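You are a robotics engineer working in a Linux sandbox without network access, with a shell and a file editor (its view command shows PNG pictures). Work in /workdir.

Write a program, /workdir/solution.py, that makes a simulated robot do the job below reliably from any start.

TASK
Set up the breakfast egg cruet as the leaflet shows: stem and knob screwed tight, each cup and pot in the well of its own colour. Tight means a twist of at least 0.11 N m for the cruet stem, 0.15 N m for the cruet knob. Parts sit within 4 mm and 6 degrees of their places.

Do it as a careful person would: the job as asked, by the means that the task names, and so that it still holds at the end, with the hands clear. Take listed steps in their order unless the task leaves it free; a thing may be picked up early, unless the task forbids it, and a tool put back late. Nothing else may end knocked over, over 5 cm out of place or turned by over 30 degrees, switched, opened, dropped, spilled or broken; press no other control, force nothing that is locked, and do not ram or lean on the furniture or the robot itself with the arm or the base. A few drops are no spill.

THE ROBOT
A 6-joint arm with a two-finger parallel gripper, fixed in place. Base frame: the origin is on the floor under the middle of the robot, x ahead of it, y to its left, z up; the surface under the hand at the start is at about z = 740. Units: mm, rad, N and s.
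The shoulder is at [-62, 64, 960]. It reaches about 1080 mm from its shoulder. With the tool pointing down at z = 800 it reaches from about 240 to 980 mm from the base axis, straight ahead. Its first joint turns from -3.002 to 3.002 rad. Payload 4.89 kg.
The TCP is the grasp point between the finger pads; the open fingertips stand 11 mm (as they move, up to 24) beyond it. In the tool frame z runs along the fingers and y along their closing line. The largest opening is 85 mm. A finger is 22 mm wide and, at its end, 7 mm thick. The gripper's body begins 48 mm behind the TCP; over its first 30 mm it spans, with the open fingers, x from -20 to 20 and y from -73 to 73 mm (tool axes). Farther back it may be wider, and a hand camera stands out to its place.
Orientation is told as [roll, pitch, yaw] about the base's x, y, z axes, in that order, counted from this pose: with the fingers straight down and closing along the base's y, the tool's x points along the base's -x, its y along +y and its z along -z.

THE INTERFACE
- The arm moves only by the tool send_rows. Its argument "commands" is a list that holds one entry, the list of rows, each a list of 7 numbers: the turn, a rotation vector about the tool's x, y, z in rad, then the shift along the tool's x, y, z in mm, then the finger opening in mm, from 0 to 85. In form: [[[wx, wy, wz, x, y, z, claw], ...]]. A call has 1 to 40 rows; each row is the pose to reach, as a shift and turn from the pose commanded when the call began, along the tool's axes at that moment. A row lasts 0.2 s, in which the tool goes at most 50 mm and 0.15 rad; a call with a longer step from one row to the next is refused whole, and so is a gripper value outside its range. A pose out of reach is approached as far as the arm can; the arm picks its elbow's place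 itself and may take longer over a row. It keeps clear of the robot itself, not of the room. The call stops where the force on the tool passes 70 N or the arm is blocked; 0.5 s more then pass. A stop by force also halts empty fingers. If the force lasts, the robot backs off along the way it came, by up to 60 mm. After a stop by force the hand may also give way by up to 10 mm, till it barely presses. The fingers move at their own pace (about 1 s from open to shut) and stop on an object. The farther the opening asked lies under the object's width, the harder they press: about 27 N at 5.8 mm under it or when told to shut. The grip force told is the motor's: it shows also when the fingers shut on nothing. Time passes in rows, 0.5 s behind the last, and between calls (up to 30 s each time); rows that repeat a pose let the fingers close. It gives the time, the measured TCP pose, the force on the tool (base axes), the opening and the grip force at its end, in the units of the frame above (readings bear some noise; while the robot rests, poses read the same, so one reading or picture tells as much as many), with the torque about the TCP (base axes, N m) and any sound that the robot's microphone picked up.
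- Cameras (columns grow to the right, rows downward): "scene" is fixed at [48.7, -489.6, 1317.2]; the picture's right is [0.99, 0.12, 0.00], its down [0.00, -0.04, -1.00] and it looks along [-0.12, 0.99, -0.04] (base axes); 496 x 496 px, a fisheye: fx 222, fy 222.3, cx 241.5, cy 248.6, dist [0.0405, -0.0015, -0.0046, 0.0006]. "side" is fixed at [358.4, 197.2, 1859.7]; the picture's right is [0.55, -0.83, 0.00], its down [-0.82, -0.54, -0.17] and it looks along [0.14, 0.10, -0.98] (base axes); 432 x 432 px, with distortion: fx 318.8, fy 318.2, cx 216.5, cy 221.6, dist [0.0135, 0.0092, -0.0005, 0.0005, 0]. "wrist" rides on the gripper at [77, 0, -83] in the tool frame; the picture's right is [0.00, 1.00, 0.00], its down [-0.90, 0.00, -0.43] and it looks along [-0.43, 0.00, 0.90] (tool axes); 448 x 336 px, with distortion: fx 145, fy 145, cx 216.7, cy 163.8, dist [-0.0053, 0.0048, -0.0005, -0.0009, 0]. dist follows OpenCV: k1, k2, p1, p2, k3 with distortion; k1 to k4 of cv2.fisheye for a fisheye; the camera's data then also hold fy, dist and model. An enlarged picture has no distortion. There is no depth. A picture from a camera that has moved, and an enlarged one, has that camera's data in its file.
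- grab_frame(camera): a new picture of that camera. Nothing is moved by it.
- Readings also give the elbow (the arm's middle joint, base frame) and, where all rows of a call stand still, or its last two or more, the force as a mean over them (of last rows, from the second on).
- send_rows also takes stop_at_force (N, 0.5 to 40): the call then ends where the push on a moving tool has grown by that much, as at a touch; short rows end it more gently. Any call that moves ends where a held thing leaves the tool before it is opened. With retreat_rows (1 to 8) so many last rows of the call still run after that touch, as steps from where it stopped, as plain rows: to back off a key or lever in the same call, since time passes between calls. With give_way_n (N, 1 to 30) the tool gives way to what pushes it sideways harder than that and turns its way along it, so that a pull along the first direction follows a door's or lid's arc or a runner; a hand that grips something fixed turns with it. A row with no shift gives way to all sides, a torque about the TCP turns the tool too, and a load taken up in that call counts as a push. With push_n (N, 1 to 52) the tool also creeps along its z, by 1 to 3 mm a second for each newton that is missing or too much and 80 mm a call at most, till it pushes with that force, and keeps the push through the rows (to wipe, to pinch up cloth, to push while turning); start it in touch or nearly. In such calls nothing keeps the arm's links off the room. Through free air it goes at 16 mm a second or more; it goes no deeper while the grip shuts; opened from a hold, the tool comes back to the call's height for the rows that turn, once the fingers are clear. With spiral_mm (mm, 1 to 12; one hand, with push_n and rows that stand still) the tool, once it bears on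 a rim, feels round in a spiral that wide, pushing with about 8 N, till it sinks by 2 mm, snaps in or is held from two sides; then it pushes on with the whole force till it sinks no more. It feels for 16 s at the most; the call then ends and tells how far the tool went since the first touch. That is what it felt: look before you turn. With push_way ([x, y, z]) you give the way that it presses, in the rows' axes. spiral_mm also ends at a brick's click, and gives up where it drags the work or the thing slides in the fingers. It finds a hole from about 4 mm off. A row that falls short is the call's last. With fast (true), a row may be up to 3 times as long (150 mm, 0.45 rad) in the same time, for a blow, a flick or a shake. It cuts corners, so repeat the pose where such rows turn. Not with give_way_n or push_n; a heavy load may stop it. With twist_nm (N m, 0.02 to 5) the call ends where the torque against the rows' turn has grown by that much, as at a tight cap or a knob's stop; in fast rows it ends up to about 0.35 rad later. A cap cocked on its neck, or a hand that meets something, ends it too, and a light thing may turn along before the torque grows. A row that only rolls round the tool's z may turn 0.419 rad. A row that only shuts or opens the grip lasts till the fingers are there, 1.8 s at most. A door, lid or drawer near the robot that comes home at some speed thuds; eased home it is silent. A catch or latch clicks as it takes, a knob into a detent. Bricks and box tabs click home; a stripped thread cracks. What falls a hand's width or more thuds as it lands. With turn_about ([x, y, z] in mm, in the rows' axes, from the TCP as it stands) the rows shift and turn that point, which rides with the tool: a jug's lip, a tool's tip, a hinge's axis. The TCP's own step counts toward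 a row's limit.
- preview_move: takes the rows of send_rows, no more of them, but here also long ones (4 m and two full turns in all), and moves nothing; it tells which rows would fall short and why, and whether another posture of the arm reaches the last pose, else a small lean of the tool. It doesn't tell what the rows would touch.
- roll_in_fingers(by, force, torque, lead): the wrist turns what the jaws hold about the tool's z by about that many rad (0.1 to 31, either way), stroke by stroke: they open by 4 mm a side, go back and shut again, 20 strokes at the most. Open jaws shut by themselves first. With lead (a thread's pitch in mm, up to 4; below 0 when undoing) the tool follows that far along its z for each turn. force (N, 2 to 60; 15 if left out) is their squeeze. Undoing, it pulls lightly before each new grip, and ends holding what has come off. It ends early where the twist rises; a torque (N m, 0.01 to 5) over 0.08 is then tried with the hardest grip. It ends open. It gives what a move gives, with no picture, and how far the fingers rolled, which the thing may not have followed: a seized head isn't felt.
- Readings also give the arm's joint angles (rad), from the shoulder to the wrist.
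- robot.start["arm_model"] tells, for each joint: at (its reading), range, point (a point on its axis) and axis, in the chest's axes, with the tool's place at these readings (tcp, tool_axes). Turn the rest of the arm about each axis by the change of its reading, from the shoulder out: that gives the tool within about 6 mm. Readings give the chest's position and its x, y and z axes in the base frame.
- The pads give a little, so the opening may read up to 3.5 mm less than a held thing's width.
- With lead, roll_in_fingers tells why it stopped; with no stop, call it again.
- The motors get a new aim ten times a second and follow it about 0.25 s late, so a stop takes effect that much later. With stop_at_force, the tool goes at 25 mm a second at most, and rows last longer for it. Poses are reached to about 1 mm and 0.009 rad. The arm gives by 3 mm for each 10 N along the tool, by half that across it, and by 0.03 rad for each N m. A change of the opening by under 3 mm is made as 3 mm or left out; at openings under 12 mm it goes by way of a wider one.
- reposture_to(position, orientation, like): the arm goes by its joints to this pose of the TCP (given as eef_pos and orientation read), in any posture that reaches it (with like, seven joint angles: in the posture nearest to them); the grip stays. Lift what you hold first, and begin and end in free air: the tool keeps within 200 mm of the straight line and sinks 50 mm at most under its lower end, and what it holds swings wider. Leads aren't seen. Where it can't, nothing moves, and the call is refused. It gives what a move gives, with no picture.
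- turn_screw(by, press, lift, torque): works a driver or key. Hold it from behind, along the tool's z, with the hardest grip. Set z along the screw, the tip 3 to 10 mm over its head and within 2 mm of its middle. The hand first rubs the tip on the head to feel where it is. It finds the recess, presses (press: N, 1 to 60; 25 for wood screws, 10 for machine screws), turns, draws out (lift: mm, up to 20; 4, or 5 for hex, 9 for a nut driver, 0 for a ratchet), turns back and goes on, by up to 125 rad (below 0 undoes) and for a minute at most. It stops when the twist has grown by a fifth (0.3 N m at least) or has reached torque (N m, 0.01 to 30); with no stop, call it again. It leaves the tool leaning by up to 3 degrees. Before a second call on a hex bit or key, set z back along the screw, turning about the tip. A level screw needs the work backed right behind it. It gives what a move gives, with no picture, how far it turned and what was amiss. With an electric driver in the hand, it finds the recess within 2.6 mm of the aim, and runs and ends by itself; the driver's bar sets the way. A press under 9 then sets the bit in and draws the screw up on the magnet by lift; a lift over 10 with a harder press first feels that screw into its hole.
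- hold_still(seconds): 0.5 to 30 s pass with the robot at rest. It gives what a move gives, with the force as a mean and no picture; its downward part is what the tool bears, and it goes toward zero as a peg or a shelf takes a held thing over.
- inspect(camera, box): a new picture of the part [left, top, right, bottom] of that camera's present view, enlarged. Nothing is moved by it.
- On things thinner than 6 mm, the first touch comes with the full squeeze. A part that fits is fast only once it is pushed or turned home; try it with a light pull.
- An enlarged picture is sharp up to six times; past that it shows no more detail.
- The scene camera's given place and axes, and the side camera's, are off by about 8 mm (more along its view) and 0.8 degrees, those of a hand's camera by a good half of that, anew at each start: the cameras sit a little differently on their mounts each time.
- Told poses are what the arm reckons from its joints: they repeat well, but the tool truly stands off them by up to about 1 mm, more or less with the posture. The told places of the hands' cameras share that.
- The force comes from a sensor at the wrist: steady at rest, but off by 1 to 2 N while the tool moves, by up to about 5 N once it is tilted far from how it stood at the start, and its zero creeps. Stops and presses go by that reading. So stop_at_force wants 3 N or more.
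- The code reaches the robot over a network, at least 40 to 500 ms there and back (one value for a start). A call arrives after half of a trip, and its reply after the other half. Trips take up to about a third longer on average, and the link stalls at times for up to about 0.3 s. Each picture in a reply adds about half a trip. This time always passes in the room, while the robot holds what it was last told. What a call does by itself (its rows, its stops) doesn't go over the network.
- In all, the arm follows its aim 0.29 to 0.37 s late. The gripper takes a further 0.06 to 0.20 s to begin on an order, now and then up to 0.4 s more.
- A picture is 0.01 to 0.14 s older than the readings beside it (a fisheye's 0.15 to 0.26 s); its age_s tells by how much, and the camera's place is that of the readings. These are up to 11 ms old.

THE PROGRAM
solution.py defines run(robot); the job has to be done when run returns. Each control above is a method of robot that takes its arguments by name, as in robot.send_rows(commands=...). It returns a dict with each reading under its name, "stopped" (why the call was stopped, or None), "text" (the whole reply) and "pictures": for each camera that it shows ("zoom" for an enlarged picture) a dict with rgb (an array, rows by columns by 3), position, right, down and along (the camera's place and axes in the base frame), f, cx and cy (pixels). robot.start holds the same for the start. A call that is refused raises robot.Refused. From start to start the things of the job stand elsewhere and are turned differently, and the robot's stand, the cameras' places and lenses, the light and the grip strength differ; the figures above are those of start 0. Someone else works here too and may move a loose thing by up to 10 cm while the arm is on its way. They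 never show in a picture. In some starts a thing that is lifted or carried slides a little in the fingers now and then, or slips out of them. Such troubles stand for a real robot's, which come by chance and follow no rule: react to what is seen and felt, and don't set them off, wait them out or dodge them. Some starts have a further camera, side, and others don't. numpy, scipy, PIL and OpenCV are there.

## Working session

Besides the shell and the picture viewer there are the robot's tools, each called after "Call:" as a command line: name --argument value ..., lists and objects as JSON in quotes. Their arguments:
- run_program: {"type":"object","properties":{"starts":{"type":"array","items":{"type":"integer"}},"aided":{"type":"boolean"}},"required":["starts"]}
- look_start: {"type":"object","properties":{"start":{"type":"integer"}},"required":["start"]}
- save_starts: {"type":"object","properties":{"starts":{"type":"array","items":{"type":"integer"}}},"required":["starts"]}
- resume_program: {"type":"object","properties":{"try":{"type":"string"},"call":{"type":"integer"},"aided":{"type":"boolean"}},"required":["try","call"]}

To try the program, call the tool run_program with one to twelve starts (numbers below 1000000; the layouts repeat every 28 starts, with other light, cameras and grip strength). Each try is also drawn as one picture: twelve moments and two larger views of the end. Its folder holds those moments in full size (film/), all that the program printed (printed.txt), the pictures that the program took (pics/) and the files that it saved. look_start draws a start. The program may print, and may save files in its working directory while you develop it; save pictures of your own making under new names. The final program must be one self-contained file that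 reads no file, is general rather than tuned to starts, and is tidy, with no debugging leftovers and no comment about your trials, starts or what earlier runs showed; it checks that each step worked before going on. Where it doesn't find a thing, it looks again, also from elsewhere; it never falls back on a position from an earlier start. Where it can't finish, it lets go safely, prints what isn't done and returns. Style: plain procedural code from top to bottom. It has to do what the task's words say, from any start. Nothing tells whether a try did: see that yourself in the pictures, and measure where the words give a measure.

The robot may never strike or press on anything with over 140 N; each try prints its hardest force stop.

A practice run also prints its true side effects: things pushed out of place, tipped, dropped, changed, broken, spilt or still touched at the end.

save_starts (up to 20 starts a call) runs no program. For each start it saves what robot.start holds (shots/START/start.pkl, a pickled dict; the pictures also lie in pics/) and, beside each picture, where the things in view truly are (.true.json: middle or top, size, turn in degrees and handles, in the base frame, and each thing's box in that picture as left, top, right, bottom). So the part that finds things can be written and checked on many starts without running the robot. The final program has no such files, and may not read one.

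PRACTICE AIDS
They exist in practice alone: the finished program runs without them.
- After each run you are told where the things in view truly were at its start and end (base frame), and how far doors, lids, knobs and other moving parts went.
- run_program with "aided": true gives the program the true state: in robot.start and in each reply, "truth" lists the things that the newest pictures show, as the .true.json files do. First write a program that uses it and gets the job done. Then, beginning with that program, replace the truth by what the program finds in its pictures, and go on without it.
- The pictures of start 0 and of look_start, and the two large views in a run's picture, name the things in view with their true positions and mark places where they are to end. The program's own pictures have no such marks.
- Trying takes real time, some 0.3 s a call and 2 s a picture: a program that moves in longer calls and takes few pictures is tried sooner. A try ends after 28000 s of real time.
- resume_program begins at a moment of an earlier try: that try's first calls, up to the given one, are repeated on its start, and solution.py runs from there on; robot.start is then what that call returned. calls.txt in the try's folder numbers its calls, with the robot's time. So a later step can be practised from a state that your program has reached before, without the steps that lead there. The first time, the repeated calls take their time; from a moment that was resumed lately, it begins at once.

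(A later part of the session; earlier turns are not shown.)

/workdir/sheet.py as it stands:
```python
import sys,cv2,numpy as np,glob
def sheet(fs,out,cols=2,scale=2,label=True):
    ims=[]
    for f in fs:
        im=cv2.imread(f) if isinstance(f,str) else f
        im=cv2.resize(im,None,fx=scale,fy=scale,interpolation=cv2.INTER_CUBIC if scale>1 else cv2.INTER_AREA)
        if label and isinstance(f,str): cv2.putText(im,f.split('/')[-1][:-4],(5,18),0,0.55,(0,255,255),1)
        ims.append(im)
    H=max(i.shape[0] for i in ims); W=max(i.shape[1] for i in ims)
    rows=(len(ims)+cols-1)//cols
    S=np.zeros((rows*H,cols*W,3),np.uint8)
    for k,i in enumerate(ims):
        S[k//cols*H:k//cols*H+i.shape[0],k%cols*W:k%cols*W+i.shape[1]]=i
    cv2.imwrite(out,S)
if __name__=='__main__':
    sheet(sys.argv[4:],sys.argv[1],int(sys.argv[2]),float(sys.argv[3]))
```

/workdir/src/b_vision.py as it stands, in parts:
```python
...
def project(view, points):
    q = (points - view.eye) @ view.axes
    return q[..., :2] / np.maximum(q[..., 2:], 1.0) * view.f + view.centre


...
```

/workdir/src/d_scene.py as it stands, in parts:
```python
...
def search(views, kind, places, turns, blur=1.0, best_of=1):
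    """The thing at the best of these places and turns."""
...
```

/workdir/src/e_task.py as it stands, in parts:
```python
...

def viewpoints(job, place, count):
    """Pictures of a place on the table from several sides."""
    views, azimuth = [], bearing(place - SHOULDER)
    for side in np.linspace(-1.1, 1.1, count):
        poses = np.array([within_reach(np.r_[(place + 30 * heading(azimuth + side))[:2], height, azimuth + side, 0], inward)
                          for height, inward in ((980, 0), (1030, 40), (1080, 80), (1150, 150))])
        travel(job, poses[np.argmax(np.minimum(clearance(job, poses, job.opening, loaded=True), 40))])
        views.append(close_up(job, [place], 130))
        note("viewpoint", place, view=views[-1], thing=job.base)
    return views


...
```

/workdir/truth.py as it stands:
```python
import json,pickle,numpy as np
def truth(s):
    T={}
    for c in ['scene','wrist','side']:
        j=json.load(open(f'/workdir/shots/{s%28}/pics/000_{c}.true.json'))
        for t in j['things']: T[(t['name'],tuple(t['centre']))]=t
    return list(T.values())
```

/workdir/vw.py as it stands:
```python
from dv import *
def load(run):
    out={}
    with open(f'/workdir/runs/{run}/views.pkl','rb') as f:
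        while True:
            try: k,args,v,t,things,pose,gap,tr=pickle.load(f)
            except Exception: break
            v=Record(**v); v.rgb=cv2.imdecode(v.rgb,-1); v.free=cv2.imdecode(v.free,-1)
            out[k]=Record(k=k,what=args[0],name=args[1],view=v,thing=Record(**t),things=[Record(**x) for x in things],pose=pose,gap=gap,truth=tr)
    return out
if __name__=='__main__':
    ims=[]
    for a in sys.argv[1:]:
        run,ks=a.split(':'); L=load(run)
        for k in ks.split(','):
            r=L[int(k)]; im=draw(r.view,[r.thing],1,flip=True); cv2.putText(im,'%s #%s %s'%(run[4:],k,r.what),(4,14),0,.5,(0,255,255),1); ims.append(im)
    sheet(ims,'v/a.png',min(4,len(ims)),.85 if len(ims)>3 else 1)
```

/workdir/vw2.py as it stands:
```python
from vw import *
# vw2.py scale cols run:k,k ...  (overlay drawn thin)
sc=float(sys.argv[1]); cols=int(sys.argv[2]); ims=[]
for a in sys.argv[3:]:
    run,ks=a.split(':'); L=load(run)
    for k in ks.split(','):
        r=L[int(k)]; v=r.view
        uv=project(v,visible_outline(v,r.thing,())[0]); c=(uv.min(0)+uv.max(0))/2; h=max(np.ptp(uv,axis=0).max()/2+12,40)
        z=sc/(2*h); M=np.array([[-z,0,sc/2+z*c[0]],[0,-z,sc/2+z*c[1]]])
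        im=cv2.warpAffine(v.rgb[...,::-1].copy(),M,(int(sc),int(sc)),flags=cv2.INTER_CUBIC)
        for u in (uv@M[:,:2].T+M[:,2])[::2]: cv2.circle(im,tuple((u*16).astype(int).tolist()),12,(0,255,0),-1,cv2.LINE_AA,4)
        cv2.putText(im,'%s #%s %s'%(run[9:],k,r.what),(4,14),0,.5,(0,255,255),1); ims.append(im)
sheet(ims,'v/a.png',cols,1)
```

Call:
run_program --starts '[0,1,3,4,6,9,12,13,15,16]' --aided true

```text
start 0: the program ran to its end; ended at 426 s after 227 calls; force stops 0; side effects: none; picture: runs/018_start0/film.png
truly, at the start (base frame, mm): cruet base middle [450.0, 327.0, 755.0], turned -53.0 degrees; spoon ring middle [890.0, 212.0, 750.0], turned 164.0 degrees; red egg cup middle [243.0, 508.0, 763.0], turned 47.0 degrees; boiled egg middle [734.0, -16.0, 768.0], turned 37.0 degrees; egg spoon middle [373.0, 724.0, 812.0], turned -68.0 degrees; yellow egg cup middle [288.0, 794.0, 763.0], turned 148.0 degrees; boiled egg middle [671.0, 343.0, 768.0], turned -127.0 degrees; egg spoon middle [393.0, 674.0, 812.0], turned -68.0 degrees; green egg cup middle [294.0, 597.0, 763.0], turned 51.0 degrees; boiled egg middle [574.0, 124.0, 768.0], turned -102.0 degrees; egg spoon middle [413.0, 624.0, 812.0], turned -68.0 degrees; blue egg cup middle [614.0, 424.0, 763.0], turned -117.0 degrees; boiled egg middle [852.0, 46.0, 768.0], turned 40.0 degrees; egg spoon middle [434.0, 574.0, 812.0], turned -68.0 degrees; salt pot middle [156.0, 474.0, 770.0], turned 99.0 degrees; pepper pot middle [527.0, 780.0, 770.0], turned -124.0 degrees
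truly, at the end (base frame, mm): cruet base middle [450.0, 327.0, 755.0], turned -53.0 degrees; spoon ring middle [889.0, 212.0, 750.0], turned 165.0 degrees; red egg cup middle [243.0, 508.0, 763.0], turned 47.0 degrees; boiled egg middle [734.0, -16.0, 768.0], turned 37.0 degrees; egg spoon middle [372.0, 724.0, 812.0], turned -67.0 degrees; yellow egg cup middle [288.0, 794.0, 763.0], turned 148.0 degrees; boiled egg middle [525.0, 310.0, 804.0], turned -113.0 degrees; egg spoon middle [393.0, 674.0, 812.0], turned -68.0 degrees; green egg cup middle [294.0, 597.0, 763.0], turned 51.0 degrees; boiled egg middle [574.0, 124.0, 768.0], turned -102.0 degrees; egg spoon middle [413.0, 624.0, 812.0], turned -68.0 degrees; blue egg cup middle [526.0, 311.0, 773.0], turned -125.0 degrees; boiled egg middle [852.0, 46.0, 768.0], turned 40.0 degrees; egg spoon middle [434.0, 574.0, 812.0], turned -68.0 degrees; salt pot middle [281.0, 464.0, 756.0], turned 94.0 degrees; pepper pot middle [527.0, 780.0, 770.0], turned -124.0 degrees

start 1: the program ran to its end; ended at 421 s after 236 calls; force stops 0; side effects: none; picture: runs/018_start1/film.png
truly, at the start (base frame, mm): cruet base middle [537.0, 265.0, 755.0], turned -44.0 degrees; spoon ring middle [878.0, 195.0, 750.0], turned -51.0 degrees; red egg cup middle [532.0, 536.0, 763.0], turned -130.0 degrees; boiled egg middle [751.0, 286.0, 768.0], turned 144.0 degrees; egg spoon middle [350.0, 714.0, 812.0], turned -63.0 degrees; yellow egg cup middle [321.0, 431.0, 763.0], turned 179.0 degrees; boiled egg middle [817.0, 17.0, 768.0], turned 132.0 degrees; egg spoon middle [375.0, 666.0, 812.0], turned -63.0 degrees; green egg cup middle [439.0, 446.0, 763.0], turned -74.0 degrees; boiled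 egg middle [941.0, 131.0, 768.0], turned -48.0 degrees; egg spoon middle [399.0, 618.0, 812.0], turned -63.0 degrees; blue egg cup middle [706.0, 372.0, 763.0], turned -114.0 degrees; boiled egg middle [977.0, 55.0, 768.0], turned -59.0 degrees; egg spoon middle [424.0, 570.0, 812.0], turned -63.0 degrees; salt pot middle [161.0, 420.0, 770.0], turned -130.0 degrees; pepper pot middle [229.0, 551.0, 770.0], turned 145.0 degrees
truly, at the end (base frame, mm): cruet base middle [537.0, 265.0, 755.0], turned -44.0 degrees; spoon ring middle [446.0, 212.0, 763.0], turned -51.0 degrees; red egg cup middle [524.0, 221.0, 781.0], turned -161.0 degrees; boiled egg middle [613.0, 260.0, 804.0], turned 149.0 degrees; egg spoon middle [511.0, 481.0, 746.0], turned -136.0 degrees; yellow egg cup middle [320.0, 431.0, 763.0], turned 178.0 degrees; boiled egg middle [545.0, 162.0, 779.0], turned -2.0 degrees; egg spoon middle [375.0, 666.0, 812.0], turned -63.0 degrees; green egg cup middle [439.0, 446.0, 763.0], turned -74.0 degrees; boiled egg middle [941.0, 131.0, 768.0], turned -48.0 degrees; egg spoon middle [399.0, 618.0, 812.0], turned -63.0 degrees; blue egg cup middle [613.0, 261.0, 773.0], turned -121.0 degrees; boiled egg middle [977.0, 55.0, 768.0], turned -59.0 degrees; egg spoon middle [424.0, 570.0, 812.0], turned -63.0 degrees; salt pot middle [306.0, 340.0, 756.0], turned -4.0 degrees; pepper pot middle [229.0, 551.0, 770.0], turned 145.0 degrees

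start 3: the program ran to its end; ended at 430 s after 224 calls; force stops 0; side effects: none; picture: runs/018_start3/film.png
truly, at the start (base frame, mm): cruet base middle [490.0, 216.0, 755.0], turned -20.0 degrees; spoon ring middle [986.0, 174.0, 750.0], turned -18.0 degrees; red egg cup middle [654.0, 448.0, 763.0], turned -88.0 degrees; boiled egg middle [720.0, 400.0, 768.0], turned -75.0 degrees; egg spoon middle [450.0, 621.0, 812.0], turned -44.0 degrees; yellow egg cup middle [371.0, 419.0, 763.0], turned 122.0 degrees; boiled egg middle [721.0, 247.0, 768.0], turned 39.0 degrees; egg spoon middle [488.0, 583.0, 812.0], turned -44.0 degrees; green egg cup middle [303.0, 611.0, 763.0], turned -138.0 degrees; boiled egg middle [653.0, 50.0, 768.0], turned -67.0 degrees; egg spoon middle [527.0, 545.0, 812.0], turned -44.0 degrees; blue egg cup middle [510.0, 684.0, 763.0], turned 22.0 degrees; boiled egg middle [658.0, 299.0, 768.0], turned 146.0 degrees; egg spoon middle [565.0, 507.0, 812.0], turned -44.0 degrees; salt pot middle [402.0, 531.0, 770.0], turned 112.0 degrees; pepper pot middle [598.0, 364.0, 770.0], turned 65.0 degrees
truly, at the end (base frame, mm): cruet base middle [490.0, 216.0, 755.0], turned -20.0 degrees; spoon ring middle [984.0, 171.0, 750.0], turned -19.0 degrees; red egg cup middle [547.0, 335.0, 763.0], turned -56.0 degrees; boiled egg middle [720.0, 400.0, 768.0], turned -75.0 degrees; egg spoon middle [450.0, 621.0, 812.0], turned -44.0 degrees; yellow egg cup middle [371.0, 419.0, 763.0], turned 122.0 degrees; boiled egg middle [562.0, 241.0, 804.0], turned 45.0 degrees; egg spoon middle [488.0, 583.0, 812.0], turned -44.0 degrees; green egg cup middle [303.0, 611.0, 763.0], turned -138.0 degrees; boiled egg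 middle [653.0, 50.0, 768.0], turned -67.0 degrees; egg spoon middle [527.0, 545.0, 812.0], turned -44.0 degrees; blue egg cup middle [562.0, 242.0, 773.0], turned 14.0 degrees; boiled egg middle [674.0, 417.0, 761.0], turned -151.0 degrees; egg spoon middle [565.0, 507.0, 812.0], turned -44.0 degrees; salt pot middle [402.0, 530.0, 770.0], turned 116.0 degrees; pepper pot middle [597.0, 371.0, 770.0], turned 66.0 degrees

start 4: the program ran to its end; ended at 461 s after 236 calls; force stops 0; side effects: none; picture: runs/018_start4/film.png
truly, at the start (base frame, mm): cruet base middle [504.0, 276.0, 755.0], turned -143.0 degrees; spoon ring middle [881.0, 246.0, 750.0], turned 56.0 degrees; red egg cup middle [321.0, 454.0, 763.0], turned -93.0 degrees; boiled egg middle [844.0, 153.0, 768.0], turned 132.0 degrees; egg spoon middle [336.0, 735.0, 812.0], turned -56.0 degrees; yellow egg cup middle [201.0, 523.0, 763.0], turned 57.0 degrees; boiled egg middle [520.0, 86.0, 768.0], turned 149.0 degrees; egg spoon middle [366.0, 690.0, 812.0], turned -56.0 degrees; green egg cup middle [427.0, 434.0, 763.0], turned -37.0 degrees; boiled egg middle [867.0, 27.0, 768.0], turned 33.0 degrees; egg spoon middle [397.0, 646.0, 812.0], turned -56.0 degrees; blue egg cup middle [112.0, 550.0, 763.0], turned 139.0 degrees; boiled egg middle [939.0, 147.0, 768.0], turned 139.0 degrees; egg spoon middle [427.0, 601.0, 812.0], turned -56.0 degrees; salt pot middle [549.0, 784.0, 770.0], turned 30.0 degrees; pepper pot middle [135.0, 412.0, 770.0], turned -142.0 degrees
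truly, at the end (base frame, mm): cruet base middle [504.0, 276.0, 755.0], turned -143.0 degrees; spoon ring middle [891.0, 249.0, 750.0], turned 54.0 degrees; red egg cup middle [503.0, 276.0, 811.0], turned -95.0 degrees; boiled egg middle [844.0, 153.0, 768.0], turned 132.0 degrees; egg spoon middle [267.0, 657.0, 746.0], turned -64.0 degrees; yellow egg cup middle [201.0, 523.0, 763.0], turned 57.0 degrees; boiled egg middle [488.0, 203.0, 804.0], turned 171.0 degrees; egg spoon middle [366.0, 690.0, 812.0], turned -56.0 degrees; green egg cup middle [427.0, 434.0, 763.0], turned -37.0 degrees; boiled egg middle [867.0, 27.0, 768.0], turned 33.0 degrees; egg spoon middle [397.0, 646.0, 812.0], turned -56.0 degrees; blue egg cup middle [488.0, 202.0, 773.0], turned 79.0 degrees; boiled egg middle [939.0, 147.0, 768.0], turned 139.0 degrees; egg spoon middle [427.0, 601.0, 812.0], turned -56.0 degrees; salt pot middle [570.0, 532.0, 756.0], turned 41.0 degrees; pepper pot middle [135.0, 412.0, 770.0], turned -142.0 degrees

start 6: the program ran to its end; ended at 0 s after 0 calls; force stops 0; side effects: none; picture: runs/018_start6/film.png
truly, at the start (base frame, mm): cruet base middle [580.0, 331.0, 755.0], turned -46.0 degrees; spoon ring middle [691.0, 454.0, 750.0], turned 54.0 degrees; red egg cup middle [601.0, 514.0, 763.0], turned 2.0 degrees; boiled egg middle [1045.0, 222.0, 768.0], turned -73.0 degrees; egg spoon middle [443.0, 725.0, 812.0], turned -51.0 degrees; yellow egg cup middle [559.0, 786.0, 763.0], turned 46.0 degrees; boiled egg middle [803.0, -105.0, 768.0], turned -88.0 degrees; egg spoon middle [477.0, 684.0, 812.0], turned -51.0 degrees; green egg cup middle [362.0, 621.0, 763.0], turned -42.0 degrees; boiled egg middle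 [982.0, 181.0, 768.0], turned 89.0 degrees; egg spoon middle [512.0, 642.0, 812.0], turned -51.0 degrees; blue egg cup middle [240.0, 465.0, 763.0], turned 138.0 degrees; boiled egg middle [801.0, 343.0, 768.0], turned -122.0 degrees; egg spoon middle [546.0, 600.0, 812.0], turned -51.0 degrees; salt pot middle [306.0, 783.0, 770.0], turned -142.0 degrees; pepper pot middle [320.0, 407.0, 770.0], turned -3.0 degrees
truly, at the end (base frame, mm): cruet base middle [580.0, 331.0, 755.0], turned -46.0 degrees; spoon ring middle [691.0, 454.0, 750.0], turned 54.0 degrees; red egg cup middle [601.0, 514.0, 763.0], turned 2.0 degrees; boiled egg middle [1045.0, 222.0, 768.0], turned -73.0 degrees; egg spoon middle [443.0, 725.0, 812.0], turned -51.0 degrees; yellow egg cup middle [559.0, 786.0, 763.0], turned 46.0 degrees; boiled egg middle [803.0, -105.0, 768.0], turned -88.0 degrees; egg spoon middle [477.0, 684.0, 812.0], turned -51.0 degrees; green egg cup middle [362.0, 621.0, 763.0], turned -42.0 degrees; boiled egg middle [982.0, 181.0, 768.0], turned 89.0 degrees; egg spoon middle [512.0, 642.0, 812.0], turned -51.0 degrees; blue egg cup middle [240.0, 465.0, 763.0], turned 138.0 degrees; boiled egg middle [801.0, 343.0, 768.0], turned -122.0 degrees; egg spoon middle [546.0, 600.0, 812.0], turned -51.0 degrees; salt pot middle [306.0, 783.0, 770.0], turned -142.0 degrees; pepper pot middle [320.0, 407.0, 770.0], turned -3.0 degrees
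^^^^^^^^^^^^^^^^^^^^^^^^^^^^^^
  File "solution.py", line 523, in travel
    follow(job, route(job, goal, spare))
                ~~~~~^^^^^^^^^^^^^^^^^^
  File "solution.py", line 516, in route
    raise Stuck("there is no clear way for the arm")
<run_path>.Stuck: there is no clear way for the arm

start 9: the program ran to its end; ended at 0 s after 0 calls; force stops 0; side effects: none; picture: runs/018_start9/film.png
truly, at the start (base frame, mm): cruet base middle [431.0, 333.0, 755.0], turned -30.0 degrees; spoon ring middle [815.0, 363.0, 750.0], turned -65.0 degrees; red egg cup middle [215.0, 729.0, 763.0], turned -178.0 degrees; boiled egg middle [622.0, 387.0, 768.0], turned 34.0 degrees; egg spoon middle [331.0, 747.0, 812.0], turned -45.0 degrees; yellow egg cup middle [409.0, 816.0, 763.0], turned 8.0 degrees; boiled egg middle [790.0, 92.0, 768.0], turned -147.0 degrees; egg spoon middle [369.0, 709.0, 812.0], turned -45.0 degrees; green egg cup middle [340.0, 557.0, 763.0], turned -37.0 degrees; boiled egg middle [874.0, 259.0, 768.0], turned 51.0 degrees; egg spoon middle [407.0, 671.0, 812.0], turned -45.0 degrees; blue egg cup middle [541.0, 496.0, 763.0], turned 171.0 degrees; boiled egg middle [560.0, 46.0, 768.0], turned 124.0 degrees; egg spoon middle [446.0, 633.0, 812.0], turned -45.0 degrees; salt pot middle [56.0, 609.0, 770.0], turned 136.0 degrees; pepper pot middle [264.0, 526.0, 770.0], turned -175.0 degrees
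truly, at the end (base frame, mm): cruet base middle [431.0, 333.0, 755.0], turned -30.0 degrees; spoon ring middle [815.0, 363.0, 750.0], turned -65.0 degrees; red egg cup middle [215.0, 729.0, 763.0], turned -178.0 degrees; boiled egg middle [622.0, 387.0, 768.0], turned 34.0 degrees; egg spoon middle [331.0, 747.0, 812.0], turned -45.0 degrees; yellow egg cup middle [409.0, 816.0, 763.0], turned 8.0 degrees; boiled egg middle [790.0, 92.0, 768.0], turned -147.0 degrees; egg spoon middle [369.0, 709.0, 812.0], turned -45.0 degrees; green egg cup middle [340.0, 557.0, 763.0], turned -37.0 degrees; boiled egg middle [874.0, 259.0, 768.0], turned 51.0 degrees; egg spoon middle [407.0, 671.0, 812.0], turned -45.0 degrees; blue egg cup middle [541.0, 496.0, 763.0], turned 171.0 degrees; boiled egg middle [560.0, 46.0, 768.0], turned 124.0 degrees; egg spoon middle [446.0, 633.0, 812.0], turned -45.0 degrees; salt pot middle [56.0, 609.0, 770.0], turned 136.0 degrees; pepper pot middle [264.0, 526.0, 770.0], turned -175.0 degrees
^^^^^^^^^^^^^^^^^^^^^^^^^^^^^^
  File "solution.py", line 523, in travel
    follow(job, route(job, goal, spare))
                ~~~~~^^^^^^^^^^^^^^^^^^
  File "solution.py", line 516, in route
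    raise Stuck("there is no clear way for the arm")
<run_path>.Stuck: there is no clear way for the arm

start 12: the program ran to its end; ended at 392 s after 216 calls; force stops 0; side effects: none; picture: runs/018_start12/film.png
truly, at the start (base frame, mm): cruet base middle [564.0, 312.0, 755.0], turned 47.0 degrees; spoon ring middle [748.0, 261.0, 750.0], turned 153.0 degrees; red egg cup middle [376.0, 330.0, 763.0], turned 64.0 degrees; boiled egg middle [1004.0, 160.0, 768.0], turned -49.0 degrees; egg spoon middle [450.0, 623.0, 812.0], turned -47.0 degrees; yellow egg cup middle [377.0, 476.0, 763.0], turned 74.0 degrees; boiled egg middle [616.0, 98.0, 768.0], turned -84.0 degrees; egg spoon middle [487.0, 583.0, 812.0], turned -47.0 degrees; green egg cup middle [309.0, 392.0, 763.0], turned -37.0 degrees; boiled egg middle [891.0, -11.0, 768.0], turned 25.0 degrees; egg spoon middle [524.0, 544.0, 812.0], turned -47.0 degrees; blue egg cup middle [438.0, 404.0, 763.0], turned 98.0 degrees; boiled egg middle [909.0, 153.0, 768.0], turned 46.0 degrees; egg spoon middle [561.0, 505.0, 812.0], turned -47.0 degrees; salt pot middle [242.0, 499.0, 770.0], turned -67.0 degrees; pepper pot middle [322.0, 642.0, 770.0], turned -112.0 degrees
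truly, at the end (base frame, mm): cruet base middle [564.0, 312.0, 755.0], turned 47.0 degrees; spoon ring middle [748.0, 261.0, 750.0], turned 153.0 degrees; red egg cup middle [330.0, 334.0, 763.0], turned 67.0 degrees; boiled egg middle [1004.0, 160.0, 768.0], turned -49.0 degrees; egg spoon middle [373.0, 610.0, 746.0], turned 73.0 degrees; yellow egg cup middle [377.0, 474.0, 763.0], turned 75.0 degrees; boiled egg middle [567.0, 388.0, 804.0], turned -58.0 degrees; egg spoon middle [487.0, 583.0, 812.0], turned -47.0 degrees; green egg cup middle [309.0, 392.0, 763.0], turned -37.0 degrees; boiled egg middle [828.0, 54.0, 781.0], turned -15.0 degrees; egg spoon middle [524.0, 544.0, 812.0], turned -47.0 degrees; blue egg cup middle [567.0, 389.0, 773.0], turned 90.0 degrees; boiled egg middle [909.0, 153.0, 768.0], turned 46.0 degrees; egg spoon middle [561.0, 505.0, 812.0], turned -47.0 degrees; salt pot middle [240.0, 500.0, 770.0], turned -67.0 degrees; pepper pot middle [322.0, 642.0, 770.0], turned -112.0 degrees

start 13: the program ran to its end; ended at 398 s after 231 calls; force stops 0; side effects: none; picture: runs/018_start13/film.png
truly, at the start (base frame, mm): cruet base middle [499.0, -47.0, 755.0], turned -63.0 degrees; spoon ring middle [730.0, -170.0, 750.0], turned -150.0 degrees; red egg cup middle [623.0, 280.0, 763.0], turned 162.0 degrees; boiled egg middle [663.0, -531.0, 768.0], turned 134.0 degrees; egg spoon middle [784.0, 246.0, 812.0], turned -93.0 degrees; yellow egg cup middle [376.0, 226.0, 763.0], turned 124.0 degrees; boiled egg middle [394.0, -457.0, 768.0], turned 80.0 degrees; egg spoon middle [781.0, 192.0, 812.0], turned -93.0 degrees; green egg cup middle [821.0, 401.0, 763.0], turned 69.0 degrees; boiled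 egg middle [736.0, -36.0, 768.0], turned -161.0 degrees; egg spoon middle [778.0, 138.0, 812.0], turned -93.0 degrees; blue egg cup middle [683.0, 144.0, 763.0], turned 0.0 degrees; boiled egg middle [795.0, -409.0, 768.0], turned 72.0 degrees; egg spoon middle [775.0, 84.0, 812.0], turned -93.0 degrees; salt pot middle [695.0, 309.0, 770.0], turned -172.0 degrees; pepper pot middle [524.0, 194.0, 770.0], turned 85.0 degrees
truly, at the end (base frame, mm): cruet base middle [499.0, -47.0, 755.0], turned -63.0 degrees; spoon ring middle [728.0, -171.0, 750.0], turned -151.0 degrees; red egg cup middle [530.0, 127.0, 763.0], turned -172.0 degrees; boiled egg middle [663.0, -531.0, 768.0], turned 134.0 degrees; egg spoon middle [784.0, 246.0, 812.0], turned -93.0 degrees; yellow egg cup middle [376.0, 226.0, 763.0], turned 124.0 degrees; boiled egg middle [394.0, -458.0, 768.0], turned 80.0 degrees; egg spoon middle [781.0, 192.0, 812.0], turned -93.0 degrees; green egg cup middle [821.0, 401.0, 763.0], turned 69.0 degrees; boiled egg middle [570.0, -76.0, 804.0], turned -162.0 degrees; egg spoon middle [778.0, 138.0, 812.0], turned -93.0 degrees; blue egg cup middle [569.0, -77.0, 773.0], turned -23.0 degrees; boiled egg middle [625.0, -374.0, 781.0], turned -140.0 degrees; egg spoon middle [775.0, 84.0, 812.0], turned -93.0 degrees; salt pot middle [660.0, 113.0, 756.0], turned -178.0 degrees; pepper pot middle [524.0, 194.0, 770.0], turned 85.0 degrees

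start 15: the program ran to its end; ended at 530 s after 234 calls; force stops 0; side effects: none; picture: runs/018_start15/film.png
truly, at the start (base frame, mm): cruet base middle [518.0, 310.0, 755.0], turned -42.0 degrees; spoon ring middle [954.0, 106.0, 750.0], turned 45.0 degrees; red egg cup middle [332.0, 411.0, 763.0], turned -89.0 degrees; boiled egg middle [685.0, 474.0, 768.0], turned 174.0 degrees; egg spoon middle [323.0, 665.0, 812.0], turned -39.0 degrees; yellow egg cup middle [246.0, 517.0, 763.0], turned -68.0 degrees; boiled egg middle [701.0, 118.0, 768.0], turned -147.0 degrees; egg spoon middle [365.0, 631.0, 812.0], turned -39.0 degrees; green egg cup middle [522.0, 510.0, 763.0], turned 12.0 degrees; boiled egg middle [780.0, 347.0, 768.0], turned -75.0 degrees; egg spoon middle [407.0, 598.0, 812.0], turned -39.0 degrees; blue egg cup middle [242.0, 718.0, 763.0], turned 112.0 degrees; boiled egg middle [851.0, 280.0, 768.0], turned 74.0 degrees; egg spoon middle [449.0, 564.0, 812.0], turned -39.0 degrees; salt pot middle [110.0, 584.0, 770.0], turned -143.0 degrees; pepper pot middle [412.0, 788.0, 770.0], turned -17.0 degrees
truly, at the end (base frame, mm): cruet base middle [518.0, 310.0, 755.0], turned -42.0 degrees; spoon ring middle [683.0, 163.0, 786.0], turned 44.0 degrees; red egg cup middle [337.0, 438.0, 763.0], turned -93.0 degrees; boiled egg middle [595.0, 308.0, 804.0], turned 153.0 degrees; egg spoon middle [463.0, 281.0, 764.0], turned 14.0 degrees; yellow egg cup middle [246.0, 517.0, 763.0], turned -68.0 degrees; boiled egg middle [701.0, 118.0, 768.0], turned -147.0 degrees; egg spoon middle [365.0, 631.0, 812.0], turned -39.0 degrees; green egg cup middle [522.0, 510.0, 763.0], turned 12.0 degrees; boiled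 egg middle [780.0, 347.0, 768.0], turned -75.0 degrees; egg spoon middle [407.0, 598.0, 812.0], turned -39.0 degrees; blue egg cup middle [596.0, 308.0, 773.0], turned 37.0 degrees; boiled egg middle [701.0, 355.0, 761.0], turned 59.0 degrees; egg spoon middle [449.0, 564.0, 812.0], turned -39.0 degrees; salt pot middle [110.0, 584.0, 770.0], turned -143.0 degrees; pepper pot middle [412.0, 788.0, 770.0], turned -17.0 degrees

start 16: the program ran to its end; ended at 443 s after 232 calls; force stops 0; side effects: none; picture: runs/018_start16/film.png
truly, at the start (base frame, mm): cruet base middle [550.0, 320.0, 755.0], turned -143.0 degrees; spoon ring middle [943.0, 266.0, 750.0], turned 172.0 degrees; red egg cup middle [465.0, 505.0, 763.0], turned 15.0 degrees; boiled egg middle [724.0, -19.0, 768.0], turned 76.0 degrees; egg spoon middle [417.0, 682.0, 812.0], turned -37.0 degrees; yellow egg cup middle [333.0, 525.0, 763.0], turned -155.0 degrees; boiled egg middle [809.0, 295.0, 768.0], turned 50.0 degrees; egg spoon middle [460.0, 649.0, 812.0], turned -37.0 degrees; green egg cup middle [278.0, 719.0, 763.0], turned -8.0 degrees; boiled egg middle [798.0, 12.0, 768.0], turned 107.0 degrees; egg spoon middle [502.0, 616.0, 812.0], turned -37.0 degrees; blue egg cup middle [225.0, 562.0, 763.0], turned 71.0 degrees; boiled egg middle [964.0, 112.0, 768.0], turned 67.0 degrees; egg spoon middle [545.0, 584.0, 812.0], turned -37.0 degrees; salt pot middle [584.0, 812.0, 770.0], turned 176.0 degrees; pepper pot middle [320.0, 644.0, 770.0], turned -99.0 degrees
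truly, at the end (base frame, mm): cruet base middle [550.0, 320.0, 755.0], turned -143.0 degrees; spoon ring middle [701.0, 321.0, 765.0], turned 175.0 degrees; red egg cup middle [465.0, 505.0, 763.0], turned 15.0 degrees; boiled egg middle [692.0, 102.0, 768.0], turned 77.0 degrees; egg spoon middle [417.0, 682.0, 812.0], turned -37.0 degrees; yellow egg cup middle [333.0, 525.0, 763.0], turned -155.0 degrees; boiled egg middle [534.0, 245.0, 804.0], turned 53.0 degrees; egg spoon middle [460.0, 649.0, 812.0], turned -37.0 degrees; green egg cup middle [278.0, 719.0, 763.0], turned -8.0 degrees; boiled egg middle [798.0, 12.0, 768.0], turned 107.0 degrees; egg spoon middle [502.0, 616.0, 812.0], turned -37.0 degrees; blue egg cup middle [534.0, 245.0, 773.0], turned 25.0 degrees; boiled egg middle [964.0, 112.0, 768.0], turned 67.0 degrees; egg spoon middle [545.0, 584.0, 812.0], turned -37.0 degrees; salt pot middle [617.0, 758.0, 756.0], turned -130.0 degrees; pepper pot middle [320.0, 644.0, 770.0], turned -99.0 degrees
```

```bash
cd /workdir; for d in runs/018*; do echo $d $(grep " EGG " $d/log.txt | sed 's/.*EGG \([0-9.]*\) .*\], \([0-9]*\),.*/\1:\2/' | tr '\n' ' '); grep "DROP\|STUCK\|LOST\|SLID\|Error" $d/log.txt | tr -s ' ' | cut -c1-130; done; grep -h "!!" runs/018*/log.txt | sed 's/.*!! //' | sort | uniq -c
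```

```text
runs/018_start0 2.50:0 2.50:0 4:0 2.50:0 6:0
c148 t262 DROP knob [397.11 282.49 824.7 ] None 
c168 t302 DROP white pot [300.34 434.09 824.85] ([281.0, 464.0, 756.0], 90, 94.0) 
c190 t347 DROP ring [864.29 205.77 855.28] ([889.0, 212.0, 750.0], 0, 165.0) 
c208 t387 DROP spoon [344.82 659.79 849. ] ([393.0, 674.0, 812.0], 0, -68.0) 
c227 t426 DROP stem [520.57 114.72 825.36] None 
runs/018_start1 2.50:0 2.50:0 4:0 2.50:0 6:0
c151 t255 DROP red cup [536.04 265.26 824.16] ([526.0, 219.0, 781.0], 75, -166.0) 
c173 t298 DROP ring [514.27 251.62 855.55] ([446.0, 212.0, 763.0], 18, -51.0) 
c195 t339 DROP egg [525.6 212.41 826.05] ([545.0, 162.0, 779.0], 96, -2.0) 
c216 t379 DROP white pot [383.95 379.12 825.49] ([306.0, 340.0, 756.0], 90, -4.0) 
c236 t421 DROP spoon [446.06 455.63 848.3 ] ([424.0, 570.0, 812.0], 0, -63.0) 
runs/018_start12 2.50:0 2.50:0 4:0 2.50:0 6:0
c75 t151 hold egg 42.00 0.42 [-0. -0. 0.] 0.89 [ 0. -0.1 1.2] SLID #8 | true-seen [-0.8 -0.3 0.7] tilt 0 yaw -62.0
c140 t242 DROP red cup [427.9 331.45 824.82] ([330.0, 334.0, 763.0], 0, 67.0) 
c159 t282 DROP spoon [429.83 534.32 848. ] ([487.0, 583.0, 812.0], 0, -47.0) 
c180 t323 DROP egg [787.9 146.26 825.85] ([828.0, 54.0, 781.0], 96, -15.0) 
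c197 t356 DROP knob [717.42 250.96 824.65] None 
c216 t392 DROP white pot [270.15 493.47 825.2 ] ([240.0, 500.0, 770.0], 0, -67.0) 
runs/018_start13 2.50:0 2.50:0 4:0 2.50:0 6:0
c56 t118 hold blue cup 49.90 0.35 [ 0. -0. 0.] 0.45 [-0. 0.3 0.9] SLID #3 | true-seen [-0.2 0.4 1.2] tilt 0 yaw -22.0
c77 t149 hold egg 42.10 0.42 [ 0. -0. 0.] 0.92 [-0. -0.2 1.5] SLID #8 | true-seen [0.1 1.1 0.7] tilt 1 yaw -168.0
c147 t246 DROP red cup [564.32 41.14 825.16] ([530.0, 127.0, 763.0], 75, -172.0) 
c168 t285 DROP egg [ 625.5 -274.21 825.75] ([625.0, -374.0, 781.0], 111, -140.0) 
c189 t322 DROP stem [ 504.84 -151.66 823.61] None 
c210 t361 DROP white pot [625.89 97.22 822.75] ([660.0, 113.0, 756.0], 90, -178.0) 
c231 t398 DROP ring [ 655.94 -122.26 885.06] ([728.0, -171.0, 750.0], 0, -151.0) 
runs/018_start15 2.50:0 2.50:0 4:0 2.50:0 6:0
c149 t328 DROP stem [728.02 149.22 824.59] None 
c170 t379 DROP spoon [457.3 296.22 846.9 ] ([463.0, 281.0, 764.0], 87, 14.0) 
c192 t432 DROP ring [605.37 193.91 825.07] ([683.0, 163.0, 786.0], 24, 44.0) 
c212 t478 DROP red cup [441.19 364.63 824.79] ([337.0, 438.0, 763.0], 0, -93.0) 
c234 t529 DROP egg [581.7 241.53 824.23] ([595.0, 308.0, 804.0], 0, 153.0) 
runs/018_start16 2.50:0 2.50:0 4:0 2.50:0 6:0
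c149 t273 DROP stem [550.91 319.74 824.38] None 
c170 t315 DROP ring [637.51 324.06 854.32] ([701.0, 321.0, 765.0], 22, 175.0) 
c191 t360 DROP white pot [592.99 698.46 924.38] ([617.0, 758.0, 756.0], 90, -130.0) 
c212 t404 DROP egg [666.78 156.06 824.49] ([692.0, 102.0, 768.0], 0, 77.0) 
c232 t442 DROP knob [587.45 248.97 825.05] None 
runs/018_start3 2.50:0 2.50:0 4:0 2.50:0 6:0
c54 t130 hold blue cup 49.90 0.43 [-0. -0.1 0. ] 0.62 [-0. 0.3 0.8] SLID #3 | true-seen [-0.4 -0.2 0.7] tilt 0 yaw 14.0
c143 t267 DROP stem [734.5 108.97 824.72] None 
c164 t308 DROP white pot [418.81 502.81 825.25] ([402.0, 530.0, 770.0], 0, 116.0) 
c183 t348 DROP red cup [485.03 243.39 825.71] ([562.0, 242.0, 773.0], 0, 14.0) 
c203 t389 DROP egg [513.51 229. 885.31] ([562.0, 241.0, 804.0], 0, 45.0) 
c224 t430 DROP ring [908.55 159.71 818.7 ] ([984.0, 171.0, 750.0], 0, -19.0) 
runs/018_start4 2.50:0 2.50:0 4:0 2.50:0 6:0
c59 t139 hold blue cup 50.00 0.45 [ 0. -0.2 0. ] 0.54 [-0. 0.5 1. ] SLID #3 | true-seen [-0.2 -0.7 0.8] tilt 0 yaw 79.0
c152 t283 DROP knob [504.77 276.72 825.93] None 
c174 t327 DROP white pot [527.89 507.55 854.19] ([570.0, 532.0, 756.0], 90, 41.0) 
c195 t371 DROP ring [821.46 264.12 854.24] ([891.0, 249.0, 750.0], 0, 54.0) 
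c215 t415 DROP spoon [311.3 668.7 848.7] ([366.0, 690.0, 812.0], 0, -56.0) 
c236 t460 DROP red cup [503.58 277.1 824.91] ([503.0, 276.0, 811.0], 0, -95.0) 
runs/018_start6
runs/018_start9
     11 send_rows heard: thud 
```

```bash
cd /workdir && cat > t15.py <<'E'
from vw import *
import re
cases=[]
for d in sorted(glob.glob('runs/018*')):
    run=d.split('/')[-1]; L=load(run); ks=[]; 
    for l in open(d+'/log.txt'):
        if ' viewpoint ' in l: ks.append(int(re.search(r'#(\d+)',l)[1]))
        m=re.search(r'DROP (.*?) \[(.*?)\]',l)
        if m: cases.append((run,m[1],np.array(m[2].split(),float),[L[k] for k in ks[-3:]]))
pickle.dump(cases,open('v/drops.pkl','wb'))
ims=[]
for i,(run,name,at,rs) in enumerate(cases):
    im=rs[1].view.rgb[::-1,::-1,::-1].copy(); cv2.putText(im,'%d %s'%(i,name),(4,24),0,.9,(0,255,255),2); ims.append(im)
sheet(ims,'v/a.png',8,.5)
E
python3 t15.py
```

```text
(no output)
```

View /workdir/v/a.png

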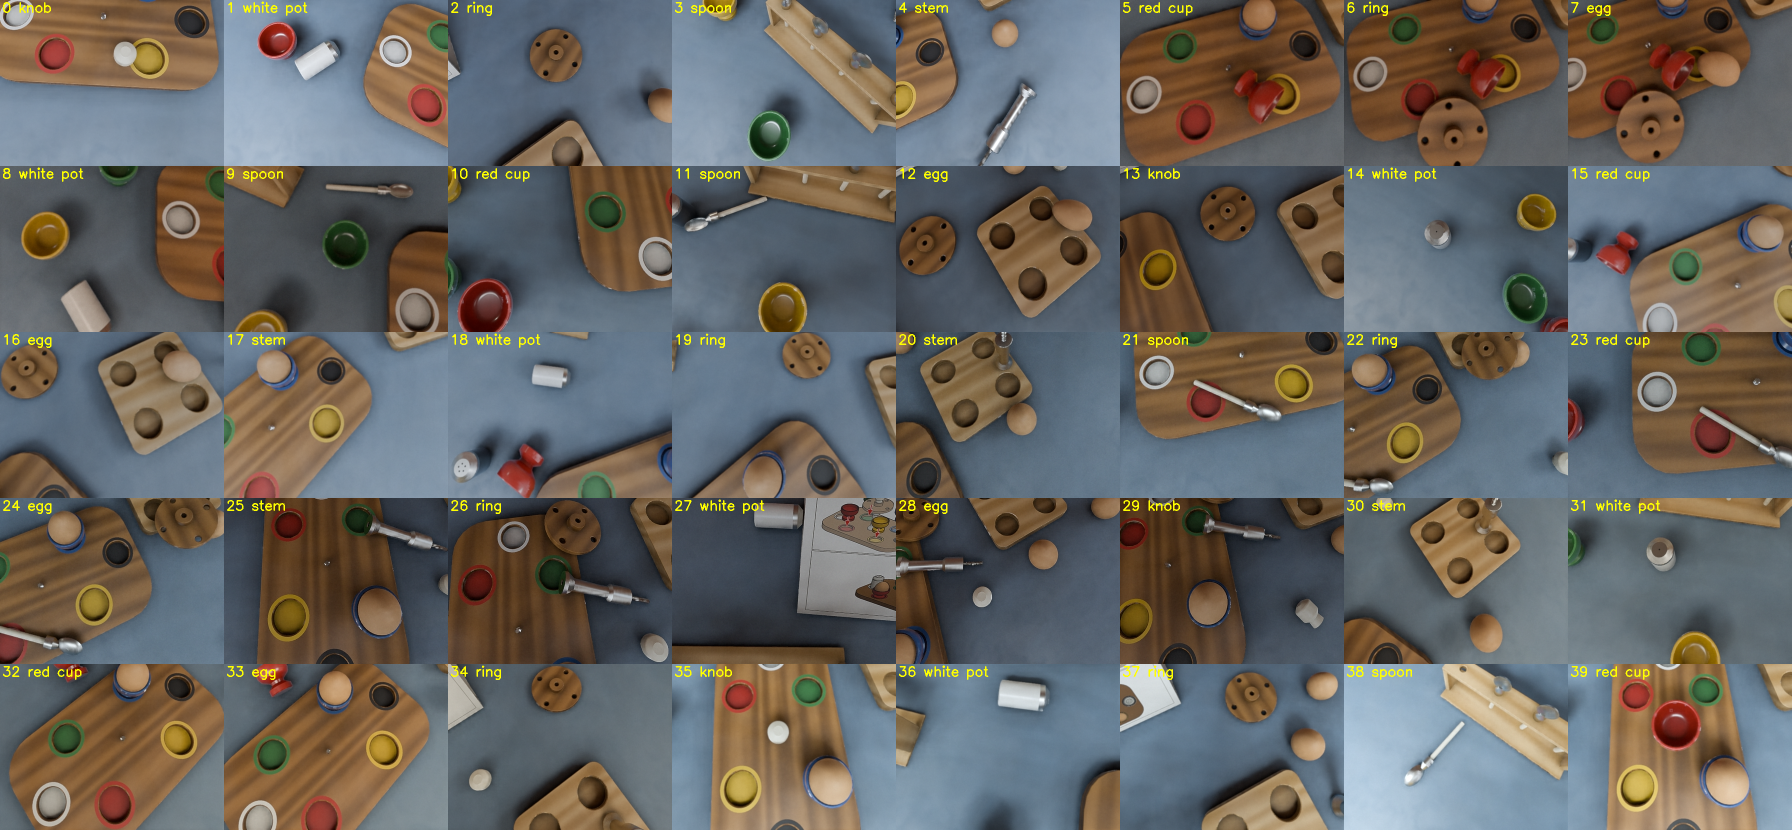

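```bash
cd /workdir && python3 vw2.py 400 4 017_start46:73,77 017_start29:59,63 017_start30:58,62 017_start36:68,70 2>&1 | tail -3; cp v/a.png v/b.png; python3 - <<'E'
from dv import *
cases=pickle.load(open('v/drops.pkl','rb'))
ims=[]
for i,c,h in ((21,None,0),(9,None,0),(38,None,0),(4,None,0)):
    run,name,at,rs=cases[i]
    for r in rs[:2]:
        T=[t for t in r.truth if t['name'].endswith('spoon') and t['tilt']>45]
        p=np.array(T[0]['centre']) if name=='spoon' and T else at+[0,-60,-70]
        u=project(r.view,p); z=3
        ims.append(cv2.warpAffine(r.view.rgb[...,::-1].copy(),np.array([[z,0,200-z*u[0]],[0,z,200-z*u[1]]]),(400,400),flags=cv2.INTER_CUBIC))
sheet(ims,'v/a.png',4,1)
cv2.imwrite('v/a.png',np.vstack([cv2.imread('v/b.png'),cv2.imread('v/a.png')]))
E
```

```text
(no output)
```

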